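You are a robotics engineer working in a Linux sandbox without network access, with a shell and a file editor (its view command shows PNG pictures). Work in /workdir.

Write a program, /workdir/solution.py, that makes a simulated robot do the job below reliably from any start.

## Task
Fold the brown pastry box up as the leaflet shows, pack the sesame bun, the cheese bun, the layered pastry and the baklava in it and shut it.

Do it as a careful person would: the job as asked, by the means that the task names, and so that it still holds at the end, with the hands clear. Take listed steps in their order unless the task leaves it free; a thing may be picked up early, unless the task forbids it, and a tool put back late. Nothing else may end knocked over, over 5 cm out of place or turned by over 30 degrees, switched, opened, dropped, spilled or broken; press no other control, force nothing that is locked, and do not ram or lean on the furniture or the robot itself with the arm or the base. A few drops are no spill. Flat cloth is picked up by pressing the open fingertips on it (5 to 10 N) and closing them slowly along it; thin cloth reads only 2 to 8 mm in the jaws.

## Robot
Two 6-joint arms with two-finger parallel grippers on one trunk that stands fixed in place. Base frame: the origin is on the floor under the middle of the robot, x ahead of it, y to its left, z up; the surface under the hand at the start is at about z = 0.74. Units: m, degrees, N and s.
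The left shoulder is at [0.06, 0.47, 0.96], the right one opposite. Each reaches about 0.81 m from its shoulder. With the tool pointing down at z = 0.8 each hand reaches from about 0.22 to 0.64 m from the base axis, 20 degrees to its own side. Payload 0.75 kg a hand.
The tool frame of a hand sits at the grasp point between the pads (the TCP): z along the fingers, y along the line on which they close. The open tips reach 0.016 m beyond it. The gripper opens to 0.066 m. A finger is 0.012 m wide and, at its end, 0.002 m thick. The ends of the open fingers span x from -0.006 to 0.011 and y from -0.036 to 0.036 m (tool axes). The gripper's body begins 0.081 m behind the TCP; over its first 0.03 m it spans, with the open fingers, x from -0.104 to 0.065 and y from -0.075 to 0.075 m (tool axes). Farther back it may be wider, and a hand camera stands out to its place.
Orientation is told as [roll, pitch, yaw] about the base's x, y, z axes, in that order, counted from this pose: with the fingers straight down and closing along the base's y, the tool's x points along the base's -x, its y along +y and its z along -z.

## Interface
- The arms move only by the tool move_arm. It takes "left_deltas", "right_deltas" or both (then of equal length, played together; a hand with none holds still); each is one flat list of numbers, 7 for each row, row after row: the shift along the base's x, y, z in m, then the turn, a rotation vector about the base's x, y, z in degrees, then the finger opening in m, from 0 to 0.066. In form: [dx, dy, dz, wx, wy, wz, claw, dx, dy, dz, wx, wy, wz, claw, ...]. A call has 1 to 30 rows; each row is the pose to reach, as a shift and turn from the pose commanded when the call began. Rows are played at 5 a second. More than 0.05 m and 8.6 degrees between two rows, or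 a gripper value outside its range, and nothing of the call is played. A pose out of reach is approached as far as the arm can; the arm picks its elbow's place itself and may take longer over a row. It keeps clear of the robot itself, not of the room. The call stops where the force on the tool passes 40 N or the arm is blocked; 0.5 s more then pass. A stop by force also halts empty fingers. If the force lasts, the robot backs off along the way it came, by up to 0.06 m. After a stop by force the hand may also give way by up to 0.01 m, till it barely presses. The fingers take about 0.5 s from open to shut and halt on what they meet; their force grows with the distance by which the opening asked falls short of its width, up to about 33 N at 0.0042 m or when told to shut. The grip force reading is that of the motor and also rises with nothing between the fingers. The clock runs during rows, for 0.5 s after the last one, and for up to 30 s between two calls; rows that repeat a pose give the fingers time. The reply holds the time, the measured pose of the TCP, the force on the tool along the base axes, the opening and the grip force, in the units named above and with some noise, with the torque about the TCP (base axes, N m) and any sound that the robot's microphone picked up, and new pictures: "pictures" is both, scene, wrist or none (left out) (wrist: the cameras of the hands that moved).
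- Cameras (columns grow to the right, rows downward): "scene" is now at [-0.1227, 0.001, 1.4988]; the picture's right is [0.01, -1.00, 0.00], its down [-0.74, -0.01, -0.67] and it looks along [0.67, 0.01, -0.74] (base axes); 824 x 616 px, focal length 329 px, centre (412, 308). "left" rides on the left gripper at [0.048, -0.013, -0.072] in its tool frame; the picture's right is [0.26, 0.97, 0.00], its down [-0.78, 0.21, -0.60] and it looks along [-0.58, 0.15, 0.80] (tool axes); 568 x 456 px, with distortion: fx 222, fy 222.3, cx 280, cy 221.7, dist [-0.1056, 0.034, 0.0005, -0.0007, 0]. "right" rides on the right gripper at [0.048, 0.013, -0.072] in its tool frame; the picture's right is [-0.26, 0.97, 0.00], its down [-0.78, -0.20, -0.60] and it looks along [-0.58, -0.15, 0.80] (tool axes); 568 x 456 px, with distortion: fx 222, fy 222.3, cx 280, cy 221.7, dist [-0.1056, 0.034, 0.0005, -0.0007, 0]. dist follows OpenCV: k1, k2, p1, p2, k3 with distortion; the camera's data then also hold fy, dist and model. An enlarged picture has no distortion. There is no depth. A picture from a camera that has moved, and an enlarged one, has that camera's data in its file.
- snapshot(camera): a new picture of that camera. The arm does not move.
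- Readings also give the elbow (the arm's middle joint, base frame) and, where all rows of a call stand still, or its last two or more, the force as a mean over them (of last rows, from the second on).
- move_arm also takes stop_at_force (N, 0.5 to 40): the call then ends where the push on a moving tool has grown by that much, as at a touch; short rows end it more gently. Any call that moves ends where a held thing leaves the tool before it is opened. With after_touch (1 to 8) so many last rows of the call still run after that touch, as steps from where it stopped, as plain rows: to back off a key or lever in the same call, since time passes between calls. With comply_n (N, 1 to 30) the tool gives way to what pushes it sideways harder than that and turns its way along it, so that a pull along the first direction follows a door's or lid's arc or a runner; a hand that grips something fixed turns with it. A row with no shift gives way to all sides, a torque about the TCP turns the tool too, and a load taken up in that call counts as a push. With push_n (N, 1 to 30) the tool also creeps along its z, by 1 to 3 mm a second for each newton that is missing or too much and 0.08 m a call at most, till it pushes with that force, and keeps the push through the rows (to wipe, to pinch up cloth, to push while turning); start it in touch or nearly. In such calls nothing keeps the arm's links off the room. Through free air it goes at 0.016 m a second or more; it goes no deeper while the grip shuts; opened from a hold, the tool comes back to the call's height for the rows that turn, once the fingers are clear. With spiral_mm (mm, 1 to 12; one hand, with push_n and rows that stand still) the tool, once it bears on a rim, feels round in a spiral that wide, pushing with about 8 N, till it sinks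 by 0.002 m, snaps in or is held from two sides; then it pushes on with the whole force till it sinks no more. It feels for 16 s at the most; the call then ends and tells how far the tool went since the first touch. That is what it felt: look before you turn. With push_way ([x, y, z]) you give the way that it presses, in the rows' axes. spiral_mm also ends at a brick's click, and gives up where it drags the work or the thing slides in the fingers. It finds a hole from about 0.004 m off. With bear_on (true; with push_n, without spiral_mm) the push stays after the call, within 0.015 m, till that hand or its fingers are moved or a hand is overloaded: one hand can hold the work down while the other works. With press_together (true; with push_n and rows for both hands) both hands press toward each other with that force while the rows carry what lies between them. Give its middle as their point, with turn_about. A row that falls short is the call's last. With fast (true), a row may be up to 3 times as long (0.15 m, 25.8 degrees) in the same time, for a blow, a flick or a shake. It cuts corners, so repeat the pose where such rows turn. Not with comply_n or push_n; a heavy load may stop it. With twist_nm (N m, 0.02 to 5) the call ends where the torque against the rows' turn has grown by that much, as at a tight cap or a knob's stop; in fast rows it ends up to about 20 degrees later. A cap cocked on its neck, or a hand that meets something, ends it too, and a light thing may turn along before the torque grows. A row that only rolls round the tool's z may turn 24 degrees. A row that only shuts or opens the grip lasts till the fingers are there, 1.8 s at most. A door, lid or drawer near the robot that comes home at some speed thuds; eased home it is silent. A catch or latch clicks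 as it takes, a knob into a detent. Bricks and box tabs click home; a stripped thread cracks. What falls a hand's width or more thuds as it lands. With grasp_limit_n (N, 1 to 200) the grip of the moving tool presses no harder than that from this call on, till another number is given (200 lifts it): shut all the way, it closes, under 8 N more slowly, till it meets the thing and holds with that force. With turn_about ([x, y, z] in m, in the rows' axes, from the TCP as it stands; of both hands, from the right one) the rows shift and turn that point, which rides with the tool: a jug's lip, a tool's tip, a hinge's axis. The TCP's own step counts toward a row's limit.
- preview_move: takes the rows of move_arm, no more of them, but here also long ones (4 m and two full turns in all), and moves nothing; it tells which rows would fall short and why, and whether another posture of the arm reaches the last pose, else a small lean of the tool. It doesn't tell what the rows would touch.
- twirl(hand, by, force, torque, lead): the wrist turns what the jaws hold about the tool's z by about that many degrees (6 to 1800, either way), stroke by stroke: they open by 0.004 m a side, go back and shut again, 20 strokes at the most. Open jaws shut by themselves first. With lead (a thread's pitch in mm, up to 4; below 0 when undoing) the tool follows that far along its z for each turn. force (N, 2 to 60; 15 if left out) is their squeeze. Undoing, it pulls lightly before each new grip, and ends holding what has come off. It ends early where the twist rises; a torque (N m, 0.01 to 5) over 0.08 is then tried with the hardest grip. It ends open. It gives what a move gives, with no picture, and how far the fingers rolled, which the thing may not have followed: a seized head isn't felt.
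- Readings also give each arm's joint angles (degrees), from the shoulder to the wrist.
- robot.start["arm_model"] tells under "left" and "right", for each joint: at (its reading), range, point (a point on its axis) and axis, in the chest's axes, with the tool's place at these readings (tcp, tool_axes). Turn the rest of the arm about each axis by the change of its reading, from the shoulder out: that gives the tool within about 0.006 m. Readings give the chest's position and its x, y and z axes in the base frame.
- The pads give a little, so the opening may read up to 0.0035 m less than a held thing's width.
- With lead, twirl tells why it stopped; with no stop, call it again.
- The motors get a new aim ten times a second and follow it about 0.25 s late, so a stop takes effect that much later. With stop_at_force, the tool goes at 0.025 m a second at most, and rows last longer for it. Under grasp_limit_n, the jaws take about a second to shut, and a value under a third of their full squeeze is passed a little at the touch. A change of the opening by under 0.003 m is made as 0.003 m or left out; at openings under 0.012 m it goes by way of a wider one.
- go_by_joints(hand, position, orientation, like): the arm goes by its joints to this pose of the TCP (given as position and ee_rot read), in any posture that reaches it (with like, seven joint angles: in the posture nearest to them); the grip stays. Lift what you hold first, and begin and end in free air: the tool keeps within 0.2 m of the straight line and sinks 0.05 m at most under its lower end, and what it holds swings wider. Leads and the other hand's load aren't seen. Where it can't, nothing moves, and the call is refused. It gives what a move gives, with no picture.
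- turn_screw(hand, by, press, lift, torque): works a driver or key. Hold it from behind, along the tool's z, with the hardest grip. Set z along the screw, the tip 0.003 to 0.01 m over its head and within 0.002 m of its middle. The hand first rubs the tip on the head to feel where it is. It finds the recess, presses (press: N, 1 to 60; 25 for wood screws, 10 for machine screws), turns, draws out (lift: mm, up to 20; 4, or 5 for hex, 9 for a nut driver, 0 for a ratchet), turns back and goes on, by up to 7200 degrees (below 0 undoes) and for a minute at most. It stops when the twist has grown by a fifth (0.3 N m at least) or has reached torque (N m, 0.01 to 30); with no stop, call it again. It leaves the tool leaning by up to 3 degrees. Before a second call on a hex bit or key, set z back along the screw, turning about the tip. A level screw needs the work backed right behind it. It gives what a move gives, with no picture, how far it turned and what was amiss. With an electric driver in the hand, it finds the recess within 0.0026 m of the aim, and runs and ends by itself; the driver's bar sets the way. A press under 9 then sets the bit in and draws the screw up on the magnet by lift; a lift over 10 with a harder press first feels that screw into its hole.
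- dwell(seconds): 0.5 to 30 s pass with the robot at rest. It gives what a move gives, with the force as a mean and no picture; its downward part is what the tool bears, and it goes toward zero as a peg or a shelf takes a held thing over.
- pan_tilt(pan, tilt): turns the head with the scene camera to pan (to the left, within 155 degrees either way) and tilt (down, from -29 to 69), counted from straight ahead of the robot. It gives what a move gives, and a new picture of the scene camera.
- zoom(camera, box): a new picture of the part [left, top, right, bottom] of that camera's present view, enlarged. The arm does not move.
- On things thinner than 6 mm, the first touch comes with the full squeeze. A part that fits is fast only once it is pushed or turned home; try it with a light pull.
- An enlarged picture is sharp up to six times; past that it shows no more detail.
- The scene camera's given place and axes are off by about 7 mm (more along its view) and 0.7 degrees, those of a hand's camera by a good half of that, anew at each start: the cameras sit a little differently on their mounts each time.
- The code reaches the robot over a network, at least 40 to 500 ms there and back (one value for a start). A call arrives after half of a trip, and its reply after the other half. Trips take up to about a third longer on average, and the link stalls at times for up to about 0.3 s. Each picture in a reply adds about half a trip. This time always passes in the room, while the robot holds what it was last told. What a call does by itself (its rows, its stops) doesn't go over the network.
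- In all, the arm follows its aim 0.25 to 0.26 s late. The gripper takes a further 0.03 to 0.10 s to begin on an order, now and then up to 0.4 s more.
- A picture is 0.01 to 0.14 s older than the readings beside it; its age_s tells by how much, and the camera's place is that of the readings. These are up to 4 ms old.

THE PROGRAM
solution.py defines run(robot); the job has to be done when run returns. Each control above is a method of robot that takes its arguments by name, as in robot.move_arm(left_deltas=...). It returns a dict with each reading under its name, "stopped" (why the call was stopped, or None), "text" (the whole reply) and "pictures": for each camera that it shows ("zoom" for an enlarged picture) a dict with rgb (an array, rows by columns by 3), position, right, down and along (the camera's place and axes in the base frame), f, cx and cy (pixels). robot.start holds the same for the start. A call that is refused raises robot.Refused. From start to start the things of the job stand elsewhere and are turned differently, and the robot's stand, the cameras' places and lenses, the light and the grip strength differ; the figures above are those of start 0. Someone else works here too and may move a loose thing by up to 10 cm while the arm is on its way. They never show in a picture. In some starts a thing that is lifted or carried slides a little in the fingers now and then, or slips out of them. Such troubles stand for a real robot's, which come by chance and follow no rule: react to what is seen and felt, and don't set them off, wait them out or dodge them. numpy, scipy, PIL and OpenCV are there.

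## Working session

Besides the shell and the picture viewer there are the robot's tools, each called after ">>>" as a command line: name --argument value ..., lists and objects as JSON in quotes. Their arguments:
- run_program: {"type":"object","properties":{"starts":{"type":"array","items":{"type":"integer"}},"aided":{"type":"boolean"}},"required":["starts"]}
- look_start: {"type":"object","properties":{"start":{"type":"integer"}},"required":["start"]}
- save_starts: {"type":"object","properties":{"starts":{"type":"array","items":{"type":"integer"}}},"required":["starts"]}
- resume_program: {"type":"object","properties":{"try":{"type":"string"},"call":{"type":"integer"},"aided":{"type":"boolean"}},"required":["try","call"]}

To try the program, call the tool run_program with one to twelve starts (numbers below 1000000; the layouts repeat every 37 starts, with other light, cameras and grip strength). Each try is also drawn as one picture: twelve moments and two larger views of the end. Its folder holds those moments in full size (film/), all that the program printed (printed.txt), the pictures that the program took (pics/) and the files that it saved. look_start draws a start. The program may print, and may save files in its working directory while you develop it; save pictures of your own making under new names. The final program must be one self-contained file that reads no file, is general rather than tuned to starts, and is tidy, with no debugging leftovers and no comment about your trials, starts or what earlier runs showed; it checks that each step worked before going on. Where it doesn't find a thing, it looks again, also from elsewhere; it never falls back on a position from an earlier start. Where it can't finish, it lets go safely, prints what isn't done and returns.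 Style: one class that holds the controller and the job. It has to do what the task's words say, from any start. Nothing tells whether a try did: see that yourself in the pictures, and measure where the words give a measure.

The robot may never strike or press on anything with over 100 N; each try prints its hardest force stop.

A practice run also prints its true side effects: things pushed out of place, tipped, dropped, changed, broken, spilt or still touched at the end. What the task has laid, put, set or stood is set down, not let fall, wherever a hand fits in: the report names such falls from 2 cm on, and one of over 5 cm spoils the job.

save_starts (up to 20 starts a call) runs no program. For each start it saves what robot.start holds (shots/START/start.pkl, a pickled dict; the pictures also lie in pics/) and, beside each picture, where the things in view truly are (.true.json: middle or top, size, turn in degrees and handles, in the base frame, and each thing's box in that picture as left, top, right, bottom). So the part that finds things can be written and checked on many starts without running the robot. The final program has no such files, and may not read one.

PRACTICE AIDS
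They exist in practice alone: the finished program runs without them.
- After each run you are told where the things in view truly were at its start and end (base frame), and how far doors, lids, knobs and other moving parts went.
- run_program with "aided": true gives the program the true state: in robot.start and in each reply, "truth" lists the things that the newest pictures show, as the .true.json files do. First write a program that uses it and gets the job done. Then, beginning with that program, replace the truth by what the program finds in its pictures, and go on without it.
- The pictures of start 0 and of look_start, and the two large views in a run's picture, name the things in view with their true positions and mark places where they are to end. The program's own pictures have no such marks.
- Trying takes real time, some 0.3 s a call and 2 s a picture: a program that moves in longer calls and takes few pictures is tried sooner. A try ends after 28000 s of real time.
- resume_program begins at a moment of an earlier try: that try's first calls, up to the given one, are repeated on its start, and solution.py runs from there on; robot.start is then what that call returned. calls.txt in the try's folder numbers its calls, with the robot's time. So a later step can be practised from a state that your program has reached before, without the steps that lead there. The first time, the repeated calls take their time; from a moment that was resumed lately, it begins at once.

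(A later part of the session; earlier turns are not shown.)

```bash
cd /workdir; cat src/c_ctrl.py
```

```text
class Setback(Exception):
    """A step did not go as planned."""


class PastryBoxJob:
    """Drives both arms in calibrated coordinates and does the job."""

    def __init__(self, robot):
        self.robot = robot
        self.reading = dict(robot.start)
        self.head = robot.start["pictures"][SCENE]
        self.joint_offset = {hand: np.zeros(6) for hand in MIRROR}
        self.mount = {camera: np.zeros(6) for camera in (LEFT, RIGHT, SCENE)}
        self.box, self.folds, self.questions = None, np.zeros(PANEL_COUNT), ()
        self.room, self.edge, self.clicks, self.locked = None, None, 0, False
        self.packed, self.unfinished_carries = [], 0
        self.hands = {hand: SimpleNamespace(finger=0, lag=np.zeros(6), push=NONE) for hand in MIRROR}
        for hand, state in self.hands.items():
            self.take_up(hand)
            state.sent = state.sent[0], TOOL_DOWN

    # ------------------------------------------------------------ motion

    def call(self, control, **arguments):
        try:
            reply = getattr(self.robot, control)(**arguments)
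        except self.robot.Refused as refusal:
            raise Setback(f"{control} was refused: {refusal}") from None
        self.reading.update(reply)
        self.clicks += sum(line.count("click") for line in reply["text"].splitlines() if "heard" in line)
        return reply

    def told_pose(self, hand):
        R = Rotation.from_euler("xyz", self.reading[hand + "_ee_rot"], degrees=True).as_matrix() @ TOOL_DOWN
        return np.array(self.reading[hand + "_position"]), R

    def joints(self, hand):
        coarse = np.radians(self.reading[hand + "_joint angles"])[[0, 1, 3, 4, 5, 6]]
        q = inverse(hand, *self.told_pose(hand), coarse)
        return coarse if q is None else q

    def gap(self, hand):
        return self.reading[hand + "_grip_width"]

    def tip_in_tool(self, hand, gap):
        """The steered point: the end of one finger's inner face, or midway between the two."""
        return vec(TIP_X, self.hands[hand].finger * gap / 2, TIP_Z)

    def tip(self, hand):
        p, R = forward(hand, self.joints(hand) + self.joint_offset[hand])
        return p + R @ self.tip_in_tool(hand, self.gap(hand))

    def miss(self, hand):
        """How far the tip is from where it was sent."""
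        return self.tip(hand) - self.hands[hand].p

    def steer_finger(self, hand, finger):
        state = self.hands[hand]
        state.p = state.p + state.R[:, 1] * (finger - state.finger) * state.gap / 2
        state.finger = finger

    def resting_command(self, hand):
        """The command that keeps the hand where it is; the robot falls back on it after a stop."""
        q = self.joints(hand)
        return forward(hand, q if self.pressing(hand) else q - 0.85 * sag(hand, q))

    def pressing(self, hand):
        return self.hands[hand].push[2] < -8

    def take_up(self, hand, sent=None):
        """Goes on from where the hand is."""
        state = self.hands[hand]
        state.sent = sent or self.resting_command(hand)
        state.p, state.R = self.tip(hand), forward(hand, self.joints(hand) + self.joint_offset[hand])[1]
        state.q, state.gap, state.push = self.joints(hand), self.gap(hand), NONE

    def posture(self, hand, p, R, gap, near=None):
        """Joint readings that put the tip at p, None if the arm has none."""
        q = inverse(hand, p - R @ self.tip_in_tool(hand, gap), R, near)
        if q is None:
            return None
        q = q - self.joint_offset[hand]
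        return q if ((q > JOINT_RANGE[:, 0]) & (q < JOINT_RANGE[:, 1])).all() else None

    def eased(self, hand, p, R, gap):
        """The orientation, leaned toward the shoulder if the arm cannot reach p otherwise."""
        axis = unit(np.cross(R[:, 2], p - shoulder(hand)))
        for angle in range(0, 40, 2):
            tried = turn(axis * angle) @ R
            if wrist_reach(hand, p, tried) < 0.595 and self.posture(hand, p, tried, gap) is not None:
                return tried
        return R

    def spread_out(self, paths, step, twist):
        """Fills the paths in with small steps, the same number for each hand."""
        keys = ("p", "R", "gap", "push")
        rows = {hand: [{key: getattr(self.hands[hand], key) for key in keys}] for hand in paths}
        for k in range(max(map(len, paths.values()))):
            legs = {hand: (rows[hand][-1], {**rows[hand][-1], **path[min(k, len(path) - 1)]})
                    for hand, path in paths.items()}
            count = max(max(np.linalg.norm(b["p"] - a["p"]) / step, np.linalg.norm(turn_between(b["R"], a["R"])) / twist)
                        for a, b in legs.values())
            count = max(1, int(np.ceil(count - 1e-6)))
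            for hand, (a, b) in legs.items():
                for share in np.arange(1, count + 1) / count:
                    row = {key: a[key] * (1 - share) + b[key] * share for key in ("p", "gap", "push")}
                    rows[hand].append({**row, "R": turn(turn_between(b["R"], a["R"]) * share) @ a["R"]})
        return {hand: path[1:] for hand, path in rows.items()}

    def commands(self, hand, rows):
        """Poses to command so that the soft joints reach the rows and press with the rows' push."""
        state, out = self.hands[hand], []
        last, lag = state.q, state.lag
        for row in rows:
            q = self.posture(hand, row["p"], row["R"], row["gap"], last)
            if q is None or row["p"][2] < TABLE - 0.006:
                raise Setback(f"the {hand} hand cannot go to {np.round(row['p'], 3)}")
            lag, last = np.clip(lag + (q - last) / np.radians(0.25), -1, 1), q
            give = jacobian(hand, q, self.tip_in_tool(hand, row["gap"])).T @ row["push"] / JOINT_STIFFNESS
            droop = sag(hand, q)
            lead = (JOINT_FRICTION + FRICTION_PER_SAG * np.abs(droop)) * lag
            out.append((*forward(hand, q - droop + lead + give), row["gap"]))
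        return out, dict(rows[-1], q=last, lag=lag)

    def move(self, paths, step=0.03, twist=7, hold=0, **options):
        """Moves the hands along lists of waypoints, each with any of p, R, gap and push, and stays hold rows."""
        paths = {hand: [path] if isinstance(path, dict) else path for hand, path in paths.items()}
        rows = {hand: path + path[-1:] * hold for hand, path in self.spread_out(paths, step, twist).items()}
        planned = {hand: self.commands(hand, path) for hand, path in rows.items()}
        reply = self.play([dict(zip(rows, poses)) for poses in zip(*(poses for poses, _ in planned.values()))], **options)
        for hand, (_, reached) in planned.items():
            vars(self.hands[hand]).update(reached)
        return reply

    def within_limits(self, goals):
        """The commands with more of them in between wherever a step is longer than the robot allows."""
        rows = [{hand: self.hands[hand].sent for hand in goals[0]}]
        for goal in goals:
            legs = {hand: (p, R, goal[hand][0] - p, turn_between(goal[hand][1], R)) for hand, (p, R, *_) in rows[-1].items()}
            count = 1 + int(max(max(np.linalg.norm(leg[2]) / 0.048, np.linalg.norm(leg[3]) / 8.3) for leg in legs.values()))
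            rows += [{hand: (p + shift * share, turn(twist * share) @ R, goal[hand][2])
                      for hand, (p, R, shift, twist) in legs.items()} for share in np.arange(1, count + 1) / count]
        return rows[1:]

    def play(self, goals, pictures=None, carrying=False, **options):
        """Sends the commands; card that slips from between the fingers halts the robot but is no reason to end."""
        while goals:
            goals = self.within_limits(goals)
            batch, goals = goals[:30], goals[30:]
            for hand in batch[0]:
                p0, R0 = self.hands[hand].sent
                options[hand + "_deltas"] = [float(x) for p, R, gap in (row[hand] for row in batch)
                                             for x in (*(p - p0), *turn_between(R, R0), np.clip(gap, 0, FULL_GAP))]
            if pictures and not goals:
                options["pictures"] = pictures
            reply = self.call("move_arm", **options)
            slipped = re.search(r"row (\d+).*left the tool", reply["stopped"] or "")
            if slipped and not carrying:
                resting = {hand: (*state.sent, state.gap) for hand, state in self.hands.items()}
                goals = [{**resting, **row} for row in batch[int(slipped[1]) - 1:] + goals]
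                for hand, state in self.hands.items():
                    state.sent = self.resting_command(hand)
            elif reply["stopped"]:
                for hand in MIRROR:
                    self.take_up(hand)
                raise Setback(f"the arm was stopped: {reply['stopped']}")
            else:
                for hand, (p, R, _) in batch[-1].items():
                    self.hands[hand].sent = p, R
                if max(map(float, re.findall(r"short by ([\d.]+) m", reply["text"])), default=0) > 0.008:
                    for hand in batch[-1]:
                        self.take_up(hand, self.hands[hand].sent)
                    raise Setback("the arm fell short")
        return reply

    def settle(self, hand):
        """In free air: where the hand comes to rest shows how far the robot's commanded pose is from the one on record."""
        state = self.hands[hand]
        (p, R), (goal, axes) = self.told_pose(hand), forward(hand, state.q)
        gain = 1 if np.linalg.norm(p - goal) > 0.003 else 0.5
        state.sent = state.sent[0] + gain * (p - goal), turn(gain * turn_between(R, axes)) @ state.sent[1]

    def travel(self, goals, hold=1, **options):
        """Long moves through free air, evenly in the joints and never lower than their ends."""
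        paths = {}
        for hand, goal in goals.items():
            state = self.hands[hand]
            goal = {"R": state.R, "gap": state.gap, **goal}
            q = self.posture(hand, goal["p"], goal["R"], goal["gap"])
            if q is None:
                raise Setback(f"the {hand} hand cannot reach {np.round(goal['p'], 3)}")
            paths[hand] = []
            count = 2 + int(np.abs(q - state.q).max() / np.radians(7))
            for share in np.arange(1, count + 1) / count:
                p, R = forward(hand, state.q + (q - state.q) * share + self.joint_offset[hand])
                p = p + R @ self.tip_in_tool(hand, goal["gap"])
                p[2] = max(p[2], min(state.p[2], goal["p"][2]))
                paths[hand].append(dict(p=p, R=R, gap=goal["gap"], push=NONE))
        reply = self.move(paths, step=0.047, twist=8.2, hold=hold, **options)
        for hand in goals:
            self.settle(hand)
        return reply

    def clear_height(self, hand):
        """The height at which a hand passes over all that is on its side of the table."""
        card = card_points(self.box, self.folds) if self.box is not None else np.zeros((1, 3))
        near = card[:, 2] if hand == LEFT else card[card[:, 1] < card[:, 1].min() + 0.18, 2]
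        return max(TABLE + 0.1, near.max() + 0.04)

    def lift(self, *hands):
        """Takes the hands straight up, with the jaws a little open so that no card comes along."""
        paths = {}
        for hand in hands:
            state = self.hands[hand]
            up, gap = vec(*state.p[:2], max(state.p[2], self.clear_height(hand))), max(state.gap, 0.012)
            paths[hand] = [dict(push=NONE), dict(p=up, R=self.eased(hand, up, state.R, gap), gap=gap)]
        self.move(paths)

    def park(self, *hands):
        """Takes the hands out of the way and out of the head camera's view of the work."""
        spots = {hand: vec(0.3, -0.52 * MIRROR[hand], TABLE + 0.29) for hand in hands}
        hands = [hand for hand in hands if np.linalg.norm(self.hands[hand].p - spots[hand]) > 0.04]
        low = [hand for hand in hands if self.hands[hand].p[2] < self.clear_height(hand) - 0.005]
        if low:
            self.lift(*low)
        for hand in hands:
            self.steer_finger(hand, 0)
        if hands:
            self.travel({hand: dict(p=spots[hand], R=self.leaning(0, 0, 45, False)) for hand in hands})

    def let_go(self):
        """Frees both hands from whatever they hold or press on, the upper one first, and parks them."""
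        for hand, state in sorted(self.hands.items(), key=lambda item: -item[1].p[2]):
            for back in (0.03, 0.0, 0.0):
                try:
                    if state.p[2] < self.clear_height(hand):
                        self.steer_finger(hand, 0)
                        opened = min(FULL_GAP, max(state.gap, self.gap(hand) + 0.014))
                        self.move({hand: [dict(push=NONE), dict(gap=opened), {}, dict(p=state.p - back * state.R[:, 2])]})
                    self.park(hand)
                    break
                except Setback:
                    continue

    # ------------------------------------------------------------ the box's frame

    def at(self, x, y, z=0.0):
        return apply(self.box, vec(x, y, z))

    def way(self, x, y, z=0.0):
        return self.box[:3, :3] @ vec(x, y, z)

    def in_box(self, p):
        return (p - self.box[:3, 3]) @ self.box[:3, :3]

    def leaning(self, to_x, to_y, facing, in_box=True):
        """Tool orientation with the wrist leaning toward X and Y and the hand's camera facing a bearing."""
        c, s = cos_sin(facing)
        R = tool_axes(-vec(*np.tan(np.radians([to_x, to_y])), 1), vec(-s, c, 0))
        return self.box[:3, :3] @ R if in_box else R

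    def reaching(self, hand, points, facing, lean=(0, 0), reach=0.575):
        """The orientation with the least added lean toward the shoulder that brings all points within reach."""
        toward = unit((shoulder(hand) - np.mean(points, 0))[:2]) @ self.box[:2, :2]
        for extra in np.arange(0, 0.7, 0.025):
            R = self.leaning(*np.degrees(np.arctan(np.tan(np.radians(lean)) + extra * toward)), facing)
            if wrist_reach(hand, np.array(points), R) < reach:
                return R
        raise Setback(f"the box is out of the {hand} hand's reach")

    def tip_clearance(self, hand, R):
        """How far the lowest corner of the fingertip lies below the steered point."""
        finger = self.hands[hand].finger
        thickness = abs(R[2, 1]) if finger == 0 else max(0, -finger * R[2, 1])
        return abs(R[2, 0]) * TIP_HALF_WIDTH + thickness * TIP_THICKNESS

    # ------------------------------------------------------------ seeing

    def camera_pose(self, view, joint_offset, mount):
        pose = view.told @ nudge(mount)
        if view.camera == SCENE:
            return pose
        true, told = (rigid(*forward(view.camera, view.q + offset)[::-1]) for offset in (joint_offset, 0))
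        return true @ np.linalg.inv(told) @ pose

    def view(self, camera, picture):
        view = make_view(picture)
        view.camera, view.q = camera, None if camera == SCENE else self.joints(camera)
        view.pose = self.camera_pose(view, self.joint_offset.get(camera), self.mount[camera])
        return view

    def hand_view(self, hand):
        return self.view(hand, self.call("snapshot", camera=hand)["pictures"][hand])

    def scene_view(self, points):
        """An enlarged picture of the head camera that shows all the points."""
        head = self.view(SCENE, self.head)
        pixels, size = project(head, points), np.array(head.rgb.shape[1::-1])
        half = np.minimum(((pixels.max(0) - pixels.min(0)) / size).max() / 2 * size + 12, size / 2)
        middle = np.clip((pixels.max(0) + pixels.min(0)) / 2, half, size - half)
        window = [int(x) for x in (*(middle - half), *(middle + half))]
        return self.view(SCENE, self.call("zoom", camera=SCENE, box=window)["pictures"]["zoom"])

    def area_view(self, middle, span):
        return self.scene_view(np.array([(middle[0] + x, middle[1] + y, TABLE) for x in (-span, span) for y in (-span, span)]))

    def box_view(self, questions=()):
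        states = [{}] + [states[k] for states in questions for k in (0, len(states) // 2, -1)]
        return self.scene_view(np.vstack([card_points(self.box, with_angles(self.folds, state)) for state in states]))

    def turn_head(self, pan=8, tilt=54):
        self.head = self.call("pan_tilt", pan=pan, tilt=tilt)["pictures"][SCENE]
        return self.view(SCENE, self.head)

    def find_blank(self):
        """Finds the flat blank anywhere on the table and returns a close view of it with the fit."""
        for pan, tilt in ((8, 54), (25, 45), (-15, 45)):
            view = self.turn_head(pan, tilt)
            fits = [fit_box([view], pose, self.folds, (0.01, 0.01, 0.01, 0.5, 0.5, 3), reaches=(6, 4, 3, 3))
                    for pose in search_box(view, flat_pose(0.45, 0.1, 0), self.folds, 0.42, range(-90, 91, 2))]
            self.box = max(fits, key=lambda fit: fit.hits).pose
            view = self.box_view()
            fit = fit_box([view], self.box, self.folds, (0.02, 0.02, 0.02, 2, 2, 3))
            if fit.quality > 0.6:
                self.box = flat_pose(*place_of(fit.pose))
                return view, fit
        raise Setback("the flat box is not in sight")

    def look(self, *questions, hands=()):
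        """Brings the box's place up to date, and its creases as far as they are asked about."""
        views = [self.box_view(questions)] + [self.hand_view(hand) for hand in hands]
        fit = fit_state(views, self.box, self.folds, questions)
        if fit.quality < 0.66:
            wide = self.area_view(self.at(0, 0.05), 0.4)
            models = [self.folds] + [sure_part(self.folds, questions)] * bool(questions)
            found = max((fit_on_table([wide], pose, model) for model in models
                         for pose in search_box(wide, self.box, model, 0.15, range(-44, 45, 2))), key=lambda fit: fit.hits)
            if apart(found.pose, fit.pose) > 0.003:
                self.box = found.pose
                views[0] = self.box_view(questions)
                fit = max(fit, fit_state(views, self.box, self.folds, questions), key=lambda fit: fit.quality)
        if fit.quality < 0.45:
            raise Setback("the box is not in sight")
        self.box, self.folds = fit.pose, fit.folds
        return fit

    # ------------------------------------------------------------ calibration

    def calibrate(self):
        """Finds the joints' offsets and the cameras' places from pictures of the blank in several postures."""
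        postures = {LEFT: [(0, 0, 90), (-25, 0, 45), (20, 0, 0), (0, 30, -30), (0, 0, -90), (0, -20, 10)],
                    RIGHT: [(-10, -25, 90), (0, -5, 80), (-30, -10, 55), (-20, -35, 35), (15, -20, 5), (-5, -30, -25)]}
        self.park(LEFT, RIGHT)
        view, fit = self.find_blank()
        shots = [self.measure_shot(view, fit)]
        for hand, over in ((LEFT, -0.03), (RIGHT, -0.13)):
            for to_x, to_y, facing in postures[hand]:
                R, p = self.leaning(to_x, to_y, facing, False), self.at(0, over, 0.13)
                p[0] = np.clip(p[0], 0.33, 0.40)
                while wrist_reach(hand, p, R) > 0.575:
                    p[1] -= 0.01 * MIRROR[hand]
                reply = self.travel({hand: dict(p=p, R=R, gap=FULL_GAP)}, hold=2, pictures="wrist")
                view = self.view(hand, reply["pictures"][hand])
                fit = self.fit_loosely(view, self.tip(hand))
                if fit.quality > 0.7 and fit.hits > 60:
                    shots.append(self.measure_shot(view, fit))
                    self.solve_calibration(shots)
            self.park(hand)
            if sum(shot.view.camera == hand for shot in shots) < 4:
                raise Setback(f"the {hand} hand's camera does not see the flat box")
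            before = self.box
            self.look()
            if apart(before, self.box) > 0.006:
                raise Setback("the flat box has been moved")
        head = self.view(SCENE, self.head)
        self.room, self.edge = free_room(head), front_edge(head)

    def fit_loosely(self, view, tip):
        """Fits the blank to a picture of a hand whose pose may be some degrees off."""
        best = None
        for tilt in [NONE] + [sign * 3 * axis for axis in (X, Y, Z) for sign in (1, -1)]:
            start = rigid(turn(tilt), tip - turn(tilt) @ tip) @ self.box
            fit = fit_box([view], start, self.folds, (0.02, 0.02, 0.02, 6, 6, 6), reaches=(20, 14, 10, 7, 5, 3, 3))
            if best is None or fit.hits > best.hits:
                best = fit
            if best.quality > 0.9:
                break
        return best

    @staticmethod
    def measure_shot(view, fit):
        """The blank's pose before the camera, with weights that allow for what the model leaves out."""
        lever = np.radians(np.cross(np.eye(3), fit.pose[:3, 3] - view.pose[:3, 3]).T)
        carry = np.block([[np.eye(3), lever], [np.zeros((3, 3)), np.eye(3)]])
        covariance = fit.covariance + carry @ np.diag([0.0004] * 3 + [0.1 * (view.camera != SCENE)] * 3) ** 2 @ carry.T
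        return SimpleNamespace(view=view, seen=fit.pose, then=view.pose, weights=np.linalg.inv(np.linalg.cholesky(covariance)))

    def solve_calibration(self, shots):
        joint_spread = np.radians([0.6, 0.8, 0.8, 2.2, 2.2, 2.2])
        hand_spread, scene_spread = [0.003] * 3 + [0.35] * 3, [0.006, 0.006, 0.01, 0.6, 0.6, 0.6]
        spread = np.r_[joint_spread, joint_spread, hand_spread, hand_spread, scene_spread]

        def unpack(x):
            parts = (x[:30] * spread).reshape(5, 6)
            return (dict(zip((LEFT, RIGHT), parts)), dict(zip((LEFT, RIGHT, SCENE), parts[2:])),
                    self.box @ nudge(vec(x[30] / 100, x[31] / 100, 0, 0, 0, x[32])))

        def misfit(x):
            offsets, mounts, box = unpack(x)
            out = [x[:30]]
            for shot in shots:
                camera = shot.view.camera
                seen = shot.then @ np.linalg.inv(self.camera_pose(shot.view, offsets.get(camera), mounts[camera])) @ box
                out.append(shot.weights @ np.r_[seen[:3, 3] - shot.seen[:3, 3], turn_between(seen[:3, :3], shot.seen[:3, :3])])
            return np.concatenate(out)

        solution = least_squares(misfit, np.zeros(33), loss="soft_l1", f_scale=2)
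        self.joint_offset, self.mount, self.box = unpack(solution.x)
        for hand, state in self.hands.items():
            self.take_up(hand, state.sent)
        return solution
```

```bash
cd /workdir; sed -n 1,340p src/d_job.py
```

```text
    # ------------------------------------------------------------ holding and sliding the box

    def hover(self, hand, p, R, gap, finger=0, watch=False):
        """Brings the tip to p from above; with watch, only if the box is still where it was."""
        height = self.clear_height(hand)
        if self.hands[hand].p[2] < height - 0.005:
            self.lift(hand)
        self.steer_finger(hand, finger)
        above = vec(p[0], p[1], max(p[2], height))
        self.travel({hand: dict(p=above, R=self.eased(hand, above, R, gap), gap=gap)})
        if watch:
            self.confirm_box()
        self.move({hand: dict(p=p, R=self.eased(hand, p, R, gap))})
        if p[2] < height - 0.01 and np.linalg.norm(self.miss(hand)) > 0.01:
            raise Setback(f"the {hand} hand has met something on its way down")

    def confirm_box(self):
        before = self.box
        self.look()
        if apart(before, self.box) > 0.008:
            raise Setback("the box has been moved")

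    def press_down(self, hand, x, y, R, force, gap=0.0, height=CARD):
        """Sets the fingertips on the card and leaves them pressing."""
        self.steer_finger(hand, 0)
        spot = self.at(x, y, height + self.tip_clearance(hand, R))
        self.hover(hand, spot + 0.014 * Z, R, gap, watch=True)
        self.move({hand: [dict(p=spot), dict(push=-force / 2 * Z), dict(push=-force * Z)]}, step=0.005)

    def crowding(self, place, spare):
        """How deep the box at (x, y, yaw), with further points that need room, would reach into other things."""
        points = apply(flat_pose(*place), np.vstack([card_points(np.eye(4), self.folds)[::2], *spare]))
        return np.maximum(0.012 - room_at(self.room, points), 0).max()

    def station(self, xs, ys, spare=(), inset=0.045):
        """The free place that is nearest to the first x and y, within the bounds that follow and well on the table."""
        xs = np.maximum(xs, self.edge + inset)
        places = [vec(x, y, 0) for x in np.arange(xs[1], xs[2] + 0.001, 0.005) for y in np.arange(ys[1], ys[2] + 0.001, 0.005)]
        return min(places, key=lambda place: 8 * self.crowding(place, spare) + np.hypot(place[0] - xs[0], place[1] - ys[0]))

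    def route(self, goal):
        """Motions of the box step by step to a goal, on a way bent round what is in between."""
        start = place_of(self.box)
        shares = np.linspace(0, 1, 3 + int(apart(self.box, flat_pose(*goal)) / 0.025))[1:, None]
        routes = [(start + (goal - start) * shares + vec(x, y, 0) * np.sin(np.pi * shares), np.hypot(x, y))
                  for x in (0, -0.03, 0.03) for y in (0, -0.02, 0.02, 0.04)]
        places = min(routes, key=lambda route: np.mean([self.crowding(place, ()) for place in route[0]]) + route[1] / 40)[0]
        return [flat_pose(*place) @ np.linalg.inv(self.box) for place in places]

    def dragging_spot(self, hand, goal):
        """Where and how a fingertip presses on the flat blank to drag it; None if the arm does not reach that far."""
        y = 0.18 if hand == LEFT else -0.168
        x = np.clip(0.36 - self.at(0, y)[0], -0.04, 0.055)
        ends = [self.at(x, y), apply(flat_pose(*goal), vec(x, y, 0))]
        try:
            return x, y, self.reaching(hand, ends, 45 if hand == LEFT else 20)
        except Setback:
            return None

    def drag(self, goal, force=9):
        """It takes both hands to turn the flat blank; the left one alone can only draw it nearer."""
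        start = place_of(self.box)
        goal = start + (goal - start) * min(1, 0.11 / apart(self.box, flat_pose(*goal)))
        spots = {hand: spot for hand in MIRROR for spot in [self.dragging_spot(hand, goal)] if spot}
        if len(spots) < 2:
            goal[2] = start[2]
        paths = {}
        for hand, spot in spots.items():
            self.press_down(hand, *spot, force)
        for hand in spots:
            first = self.hands[hand].p
            track = [first] + [first + CREEP * (apply(motion, first) - first) for motion in self.route(goal)]
            paths[hand] = [dict(p=b, push=force * (0.45 * unit(b - a) - Z)) for a, b in zip(track, track[1:])]
            paths[hand].append(dict(push=-force * Z))
        self.move(paths, step=0.04)
        self.box = flat_pose(*goal)
        self.lift(*spots)

    def grip_wall(self, p, R, force=20):
        self.hover(LEFT, p, R, 0.026, watch=True)
        self.move({LEFT: dict(gap=0.0)}, hold=5, grasp_limit_n=force)

    def release_wall(self):
        self.move({LEFT: [dict(push=NONE), dict(gap=0.026), {}]}, hold=1)
        self.park(LEFT)

    def lead(self, goal):
        """Slides the box by one of its standing sides."""
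        self.park(RIGHT)
        e, state = -1 if self.folds[SIDE[-1]] > 75 and self.box[0, 3] > 0.44 else 1, self.hands[LEFT]
        spot = self.at(e * (SIDE_X + 0.04 * cos_sin(self.folds[SIDE[e]])[0]), 0, 0.04)
        self.grip_wall(spot, self.eased(LEFT, spot, self.leaning(0, 0, 90), 0))
        self.move({LEFT: [dict(p=apply(motion, state.p), R=motion[:3, :3] @ state.R) for motion in self.route(goal)]},
                  step=0.015, twist=4, hold=2)
        self.box = flat_pose(*goal)
        self.release_wall()

    def bring_to(self, goal, slack=0.012):
        """Slides the box to a place unless it is there already."""
        for _ in range(7):
            if apart(self.box, flat_pose(*goal)) < slack:
                return
            if self.folds[SIDE[1]] > 75:
                self.lead(goal)
            else:
                self.drag(goal)
            self.look()
        if apart(self.box, flat_pose(*goal)) > 2 * slack:
            raise Setback("the box does not slide to where it is needed")

    def hold_floor(self):
        """Presses on the floor between the raised sides, with the left hand leaning away from the right one."""
        if not self.pressing(LEFT) or np.linalg.norm(self.in_box(self.tip(LEFT)) - vec(0, 0.026, 0)) > 0.011:
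            self.press_down(LEFT, 0, 0.026, self.leaning(10, 22, 90), 18)
            self.look()

    def until(self, done, action, tries, trouble):
        """Repeats an action, which ends with a look at its outcome, until it is done."""
        for _ in range(tries):
            if done():
                return
            try:
                action()
            except Setback as setback:
                print(f"Starting over, as {setback}.")
                self.let_go()
                self.take_stock()
        if not done():
            raise Setback(trouble)

    def take_stock(self):
        """Looks at the box after a step was broken off, with the creases in question that were being folded."""
        if self.room is not None:
            self.look(*self.questions)

    def check(self, *hands):
        """Parks the hands and looks at the creases that are being folded."""
        self.park(*hands)
        self.look(*self.questions)

    # ------------------------------------------------------------ sides and ears

    def tipped(self, p, R, hinge, out, tilt):
        """A grip that is given in the box's frame, once the floor is tipped about one of its creases."""
        turned = turn(tilt * np.cross(Z, out))
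        return dict(p=self.at(*(hinge + turned @ (p - hinge))), R=self.box[:3, :3] @ turned @ R)

    def expect_grip(self, least):
        if self.gap(LEFT) < least:
            raise Setback("the box has slipped out of the jaws")

    def crease_by_tipping(self, panel, hinge, out, spot, lean, R):
        """The right hand keeps a flat panel on the table while the left one tips the floor up by the far side."""
        self.park(RIGHT)
        grip = vec(SIDE_X + 0.04 * cos_sin(self.folds[SIDE[1]])[0], 0.05, 0.04), R
        self.grip_wall(**self.tipped(*grip, hinge, out, 0))
        self.press_down(RIGHT, *spot, self.leaning(*lean, -90), 20)
        self.move({LEFT: [self.tipped(*grip, hinge - 0.002 * out, out, tilt) for tilt in range(5, 51, 5)]}, hold=20)
        self.expect_grip(0.0008)
        self.move({LEFT: [self.tipped(*grip, hinge, out, tilt) for tilt in range(45, 19, -5)]})
        self.move({RIGHT: [dict(push=NONE), dict(p=self.hands[RIGHT].p - 0.08 * self.hands[RIGHT].R[:, 2])]})
        self.move({LEFT: [self.tipped(*grip, hinge, out, tilt) for tilt in (15, 10, 6, 3, 0)]})
        self.release_wall()
        self.folds[panel] = 20
        self.check(RIGHT)

    def pry(self, e, y, force):
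        """Pushes one open finger against the edge of a low side and lifts the edge by friction."""
        R, inward, length = self.leaning(e * 8, 0, 90), self.way(-e, 0), 0.0535
        finger, rest = -int(np.sign(R[:, 1] @ inward)), max(self.folds[SIDE[e]], 0)
        self.steer_finger(LEFT, finger)
        c0, s0 = cos_sin(rest)
        below = min(length * s0, 0.012)
        down = -5 * Z if below < 0.012 else NONE
        edge = self.at(e * (SIDE_X + length * c0 - 0.14 * below), y, length * s0 - below + self.tip_clearance(LEFT, R))
        self.hover(LEFT, edge - inward * 0.01 + 0.014 * Z, R, FULL_GAP, finger)
        holding = self.hands[RIGHT].push
        self.move({LEFT: [dict(p=edge - inward * 0.01), dict(push=down), dict(p=edge),
                          dict(push=inward * force / 2 + down), dict(push=inward * force + 0.8 * down)],
                   RIGHT: [{}, {}, {}, dict(push=holding - inward * force / 4), dict(push=holding - inward * force / 2)]},
                  step=0.005)
        start = self.tip(LEFT)
        arc = [dict(p=start, push=force * inward)]
        for k, (c, s) in enumerate(zip(*cos_sin(np.linspace(rest, min(rest + 40, 55), 9)[1:]))):
            arc.append(dict(p=start + length * ((c0 - c) * inward + (s - s0) * Z), push=np.interp(k, (3, 7), (force, 6)) * inward))
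        self.move({LEFT: arc, RIGHT: [{}] * 6 + [dict(push=holding)]}, hold=1)
        if self.miss(LEFT) @ inward < 0.009:
            return True
        self.move({LEFT: [dict(push=NONE), dict(p=edge - inward * 0.012 + 0.05 * Z)]})
        self.lift(LEFT)
        self.look(angles_of(SIDE[e], 0, 45), hands=[LEFT])
        return False

    def behind(self, hinge, out, radius, angle, force=2.0):
        """A fingertip behind a panel that it pushes over, round a crease of the floor."""
        c, s = cos_sin(angle)
        along, normal = c * out + s * Z, c * Z - s * out
        return dict(p=self.at(*(hinge + along * radius + (Z - normal) * CARD / 2)), push=force * self.way(*normal))

    def raise_side(self, e):
        """Folds a side nearly flat onto the floor, since the crease gives back two fifths of it."""
        self.questions = angles_of(SIDE[e], 0, 114), angles_of(EAR[e, 1], -69, 30), angles_of(EAR[e, -1], -69, 30)
        flat = self.folds[SIDE[e]] < 14
        if e > 0:
            self.bring_to(self.station((0.355, 0.33, 0.37), (0.17, 0.16, 0.205), [vec(0.16, 0, 0)]))
        else:
            self.bring_to(self.station((0.4, 0.385, 0.41), (0.165, 0.15, 0.185), inset=0.135 if flat else 0.045), 0.008)
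        if e < 0 and flat:
            return self.crease_by_tipping(SIDE[e], -SIDE_X * X, -X, (-0.107, -0.05), (-4, -30), self.leaning(0, 0, -90, False))
        self.park(LEFT)
        x, y, lean = (-0.018, -0.04, (0, -32)) if e > 0 else (0.018, -0.075, (-5, -32))
        self.press_down(RIGHT, x, y, self.reaching(RIGHT, [self.at(x, y)], 0, lean, 0.586), 22)
        self.look()
        hinge, out, rest = vec(e * SIDE_X, 0.005, 0), e * X, self.folds[SIDE[e]]
        if rest > 45:
            R = self.leaning(e * 8, 0, 90)
            spot = hinge + out * (WALL * max(cos_sin(rest)[0], 0.2) + 0.014) + Z * max(0.006, 0.044 * cos_sin(rest - 25)[1])
            self.hover(LEFT, self.at(*spot), R, 0.06, int(np.sign(R[:, 1] @ self.way(*out))))
        elif not any(self.pry(e, hinge[1], np.interp(self.folds[SIDE[e]], (12, 20), (force, 6))) for force in (16, 18, 18, 18)):
            raise Setback("the side could not be lifted")
        path = [dict(self.behind(hinge + 0.02 * share * Y, out, 0.044, angle), gap=0.06 - 0.04 * share)
                for angle in np.linspace(max(rest, 52), 136, 10) for share in [np.interp(angle, (55, 110), (0, 1))]]
        hinge = hinge + 0.02 * Y
        path += [self.behind(hinge, out, 0.044, angle, force) for angle, force in ((143, 6), (150, 10), (150, 10), (157, 13))]
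        self.move({LEFT: path}, hold=2)
        ears_yield = self.miss(LEFT)[2] < 0.005
        self.move({LEFT: self.behind(hinge, out, 0.044, 163, 16) if ears_yield else {}}, hold=20)
        self.move({LEFT: [self.behind(hinge, out, 0.046, angle, 0) for angle in (150, 135, 120, 105, 90, 78)]})
        self.folds[[SIDE[e], EAR[e, 1], EAR[e, -1]]] = 94, -40, -40
        self.check(LEFT, RIGHT)

    def raise_sides(self):
        for e in (1, -1):
            self.until(lambda: self.folds[SIDE[e]] > 86, lambda: self.raise_side(e), 8, "a side does not stay up")

    def on_panel(self, panel, angles, point, along, normal):
        """Tip and tool for jaws that straddle a panel at a point, all given in the flat blank."""
        T = panel_poses(self.box, with_angles(self.folds, angles))[panel]
        return dict(p=apply(T, point), R=T[:3, :3] @ tool_axes(along, normal))

    def on_ear(self, e, f, angle, side=94):
        """Jaws that straddle an ear from above; the hand's camera swings round the far side."""
        c, s = cos_sin(np.interp(angle, (60, 100), (24, 0)) if f < 0 else 0)
        return self.on_panel(EAR[e, f], {EAR[e, f]: angle, SIDE[e]: side}, vec(e * 0.118, f * 0.125, 0), vec(-e * c, f * s, 0), -f * Z)

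    def fold_ear(self, e, f):
        self.questions = angles_of(SIDE[e], 69, 108), angles_of(EAR[e, f], -69, 114)
        if not self.pressing(RIGHT):
            self.bring_to(self.station((0.395, 0.355, 0.4), (0.175, 0.17, 0.215), [vec(0.13, 0, 0)]), 0.018)
            self.park(LEFT)
            self.press_down(RIGHT, 0, -0.19, self.leaning(0, -28, -90), 16, 0.05)
            self.look()
        rest, top = self.folds[EAR[e, f]], 158 if f > 0 else 154
        start = max(rest, -15)
        grip, spot = self.on_ear(e, f, start), self.on_ear(e, f, rest, self.folds[SIDE[e]])["p"]
        self.hover(LEFT, spot + 0.04 * Z, grip["R"], 0.045)
        self.move({LEFT: [dict(p=spot), dict(p=grip["p"], gap=0.0)]}, step=0.015, hold=4, grasp_limit_n=12)
        self.move({LEFT: [self.on_ear(e, f, angle) for angle in np.linspace(start, top, 23)[1:]]}, twist=8.2, hold=12)
        back = [self.on_ear(e, f, angle) for angle in np.linspace(top, 0.56 * top, 10)[1:]]
        self.move({LEFT: back + [dict(gap=0.02), {}, dict(p=back[-1]["p"] + 0.07 * Z)]}, twist=8.2)
        self.folds[EAR[e, f]] = 0.56 * top
        self.check(LEFT)

    def fold_ears(self):
        for e, f in ((1, 1), (-1, 1), (1, -1), (-1, -1)):
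            self.until(lambda: self.folds[EAR[e, f]] > 76, lambda: self.fold_ear(e, f), 4, "an ear does not stay in")
        self.park(RIGHT)

    # ------------------------------------------------------------ front wall

    def across_front(self, outward, sideways=0):
        """Tool that closes across the front wall, leaning out from the wall and along it."""
        return self.box[:3, :3] @ turn(outward * X) @ turn(sideways * Y) @ self.leaning(0, 0, 0, False)

    def crease_front_wall(self):
        self.questions = [front_angles(np.arange(0, 60, 1.5), ((0, 0), (5, 5)))]
        self.bring_to(self.station((0.35, 0.335, 0.36), (0.145, 0.125, 0.165)), 0.014)
        self.crease_by_tipping(FRONT, -END_Y * Y, -Y, (-0.015, -0.118), (0, -30), self.leaning(0, 30, 90, False))

    def inner_wall_is_creased(self):
        return self.folds[TOP] + self.folds[INNER] > 65

    def roll_pose(self, front, over, lean, reach):
        """One fingertip on the inner wall near its end, the other behind the front wall.

        A straight inner wall takes the front wall along; with a creased one, the other finger has to stand it up.
        """
        top, creased = min(0.8 * over, 90), self.inner_wall_is_creased()
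        folds = with_angles(self.folds, {FRONT: front, TOP: top, INNER: over - top})
        p, (c, s) = apply(panel_poses(np.eye(4), folds)[INNER], vec(0, -0.152 - reach, -CARD / 2)), cos_sin(over)
        slack = 0.001 if creased else np.interp(over, (135, 165), (0.008, 0.001))
        gap = (p[1] + END_Y + CARD / 2 + slack) / cos_sin(lean)[0] if front > 88 and over > 80 else 1.6 * (p[2] - 0.012)
        push = (self.way(0, 1) if creased else self.way(0, c, -s)) * np.interp(over, (20, 60, 140, 165), (0, 4, 4, 0))
        return dict(p=self.at(*p), R=self.across_front(lean, np.interp(lean, (0, 30), (-32, 0))), gap=min(gap, 0.064), push=push)

    def stand_front_wall_up(self):
        """Gives the angle by which the inner wall is rolled over afterwards."""
        front, creased = self.folds[FRONT] - np.interp(self.folds[FRONT], (20, 55), (12, 0)), self.inner_wall_is_creased()
        fronts = np.r_[np.arange(front, 84, 8), 88]
        overs = 160 - fronts if creased else np.full(len(fronts), max(self.folds[TOP] + self.folds[INNER] - 12, 12))
        reaches = np.full(len(fronts), 0.045) if creased else np.interp(fronts - front, (0, 16), (0.046, 0.042))
        path = [self.roll_pose(angle, over, 40 if creased else 35, reach) for angle, over, reach in zip(fronts, overs, reaches)]
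        self.hover(RIGHT, path[0]["p"] + self.way(0, -0.022, 0.005 * creased), path[0]["R"], path[0]["gap"], 1)
        self.move({RIGHT: path}, step=0.015)
        if self.miss(RIGHT)[2] > 0.012:
            raise Setback("a fingertip has caught on the front wall")
        return overs[-1]

    def roll_inner_wall(self):
        """Raises the front wall, rolls the inner wall over the ears and squeezes the two together."""
        self.bring_to(self.station((0.35, 0.335, 0.36), (0.145, 0.125, 0.165)), 0.016)
        self.hold_floor()
        over = self.stand_front_wall_up()
        stages = ((35, 35, 0.043), (55, 34, 0.043), (75, 32, 0.043), (90, 26, 0.042), (105, 18, 0.042), (120, 10, 0.042),
                  (135, 5, 0.042), (150, 2, 0.042), (160, 0, 0.041), (170, 0, 0.038), (180, 0, 0.034))
        path = [self.roll_pose(90, *stage) for stage in stages if stage[0] > over + 5 for _ in range(1 + (stage[0] >= 120))]
        self.move({RIGHT: path}, step=0.01, twist=6, grasp_limit_n=200)
        self.move({RIGHT: dict(gap=0.004)}, hold=5)
        if self.gap(RIGHT) < 0.012 and self.miss(RIGHT)[2] < 0.01:
            self.draw_down(RIGHT)
            self.folds[[FRONT, TOP, INNER]] = 90, 78, 101
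        held = self.hands[RIGHT].p
        self.move({RIGHT: [dict(push=NONE), dict(gap=0.014, p=held + self.way(0, 0.003)), {}, {},
                           dict(gap=0.05, p=held + self.way(0, 0.022, 0.006)), {}]})
        self.lift(RIGHT)
        self.check(LEFT, RIGHT)

    def draw_down(self, hand):
        """The jaws ease their squeeze, slide down the rolled wall and take the inner wall along, tabs first."""
        self.move({hand: dict(gap=0.009)}, hold=3)
        self.move({hand: dict(gap=0.0)}, hold=4, grasp_limit_n=7)
        self.move({hand: dict(p=vec(*self.hands[hand].p[:2], TABLE + 0.013), push=-12 * Z)}, step=0.003, hold=2)

    def seat_tabs(self):
        """Presses on the wall's top, which squares it and drives the tabs home; if they do not click, squeezes the wall again."""
        self.folds[[FRONT, TOP, INNER]] = 90
        self.press_down(RIGHT, 0, -0.082, self.leaning(0, -30, -90), 15, 0.06, height=WALL + CARD)
        self.move({RIGHT: [dict(push=-force * Z) for force in (20, 20, 24, 24, 28)]}, hold=5)
        self.check(RIGHT)
```

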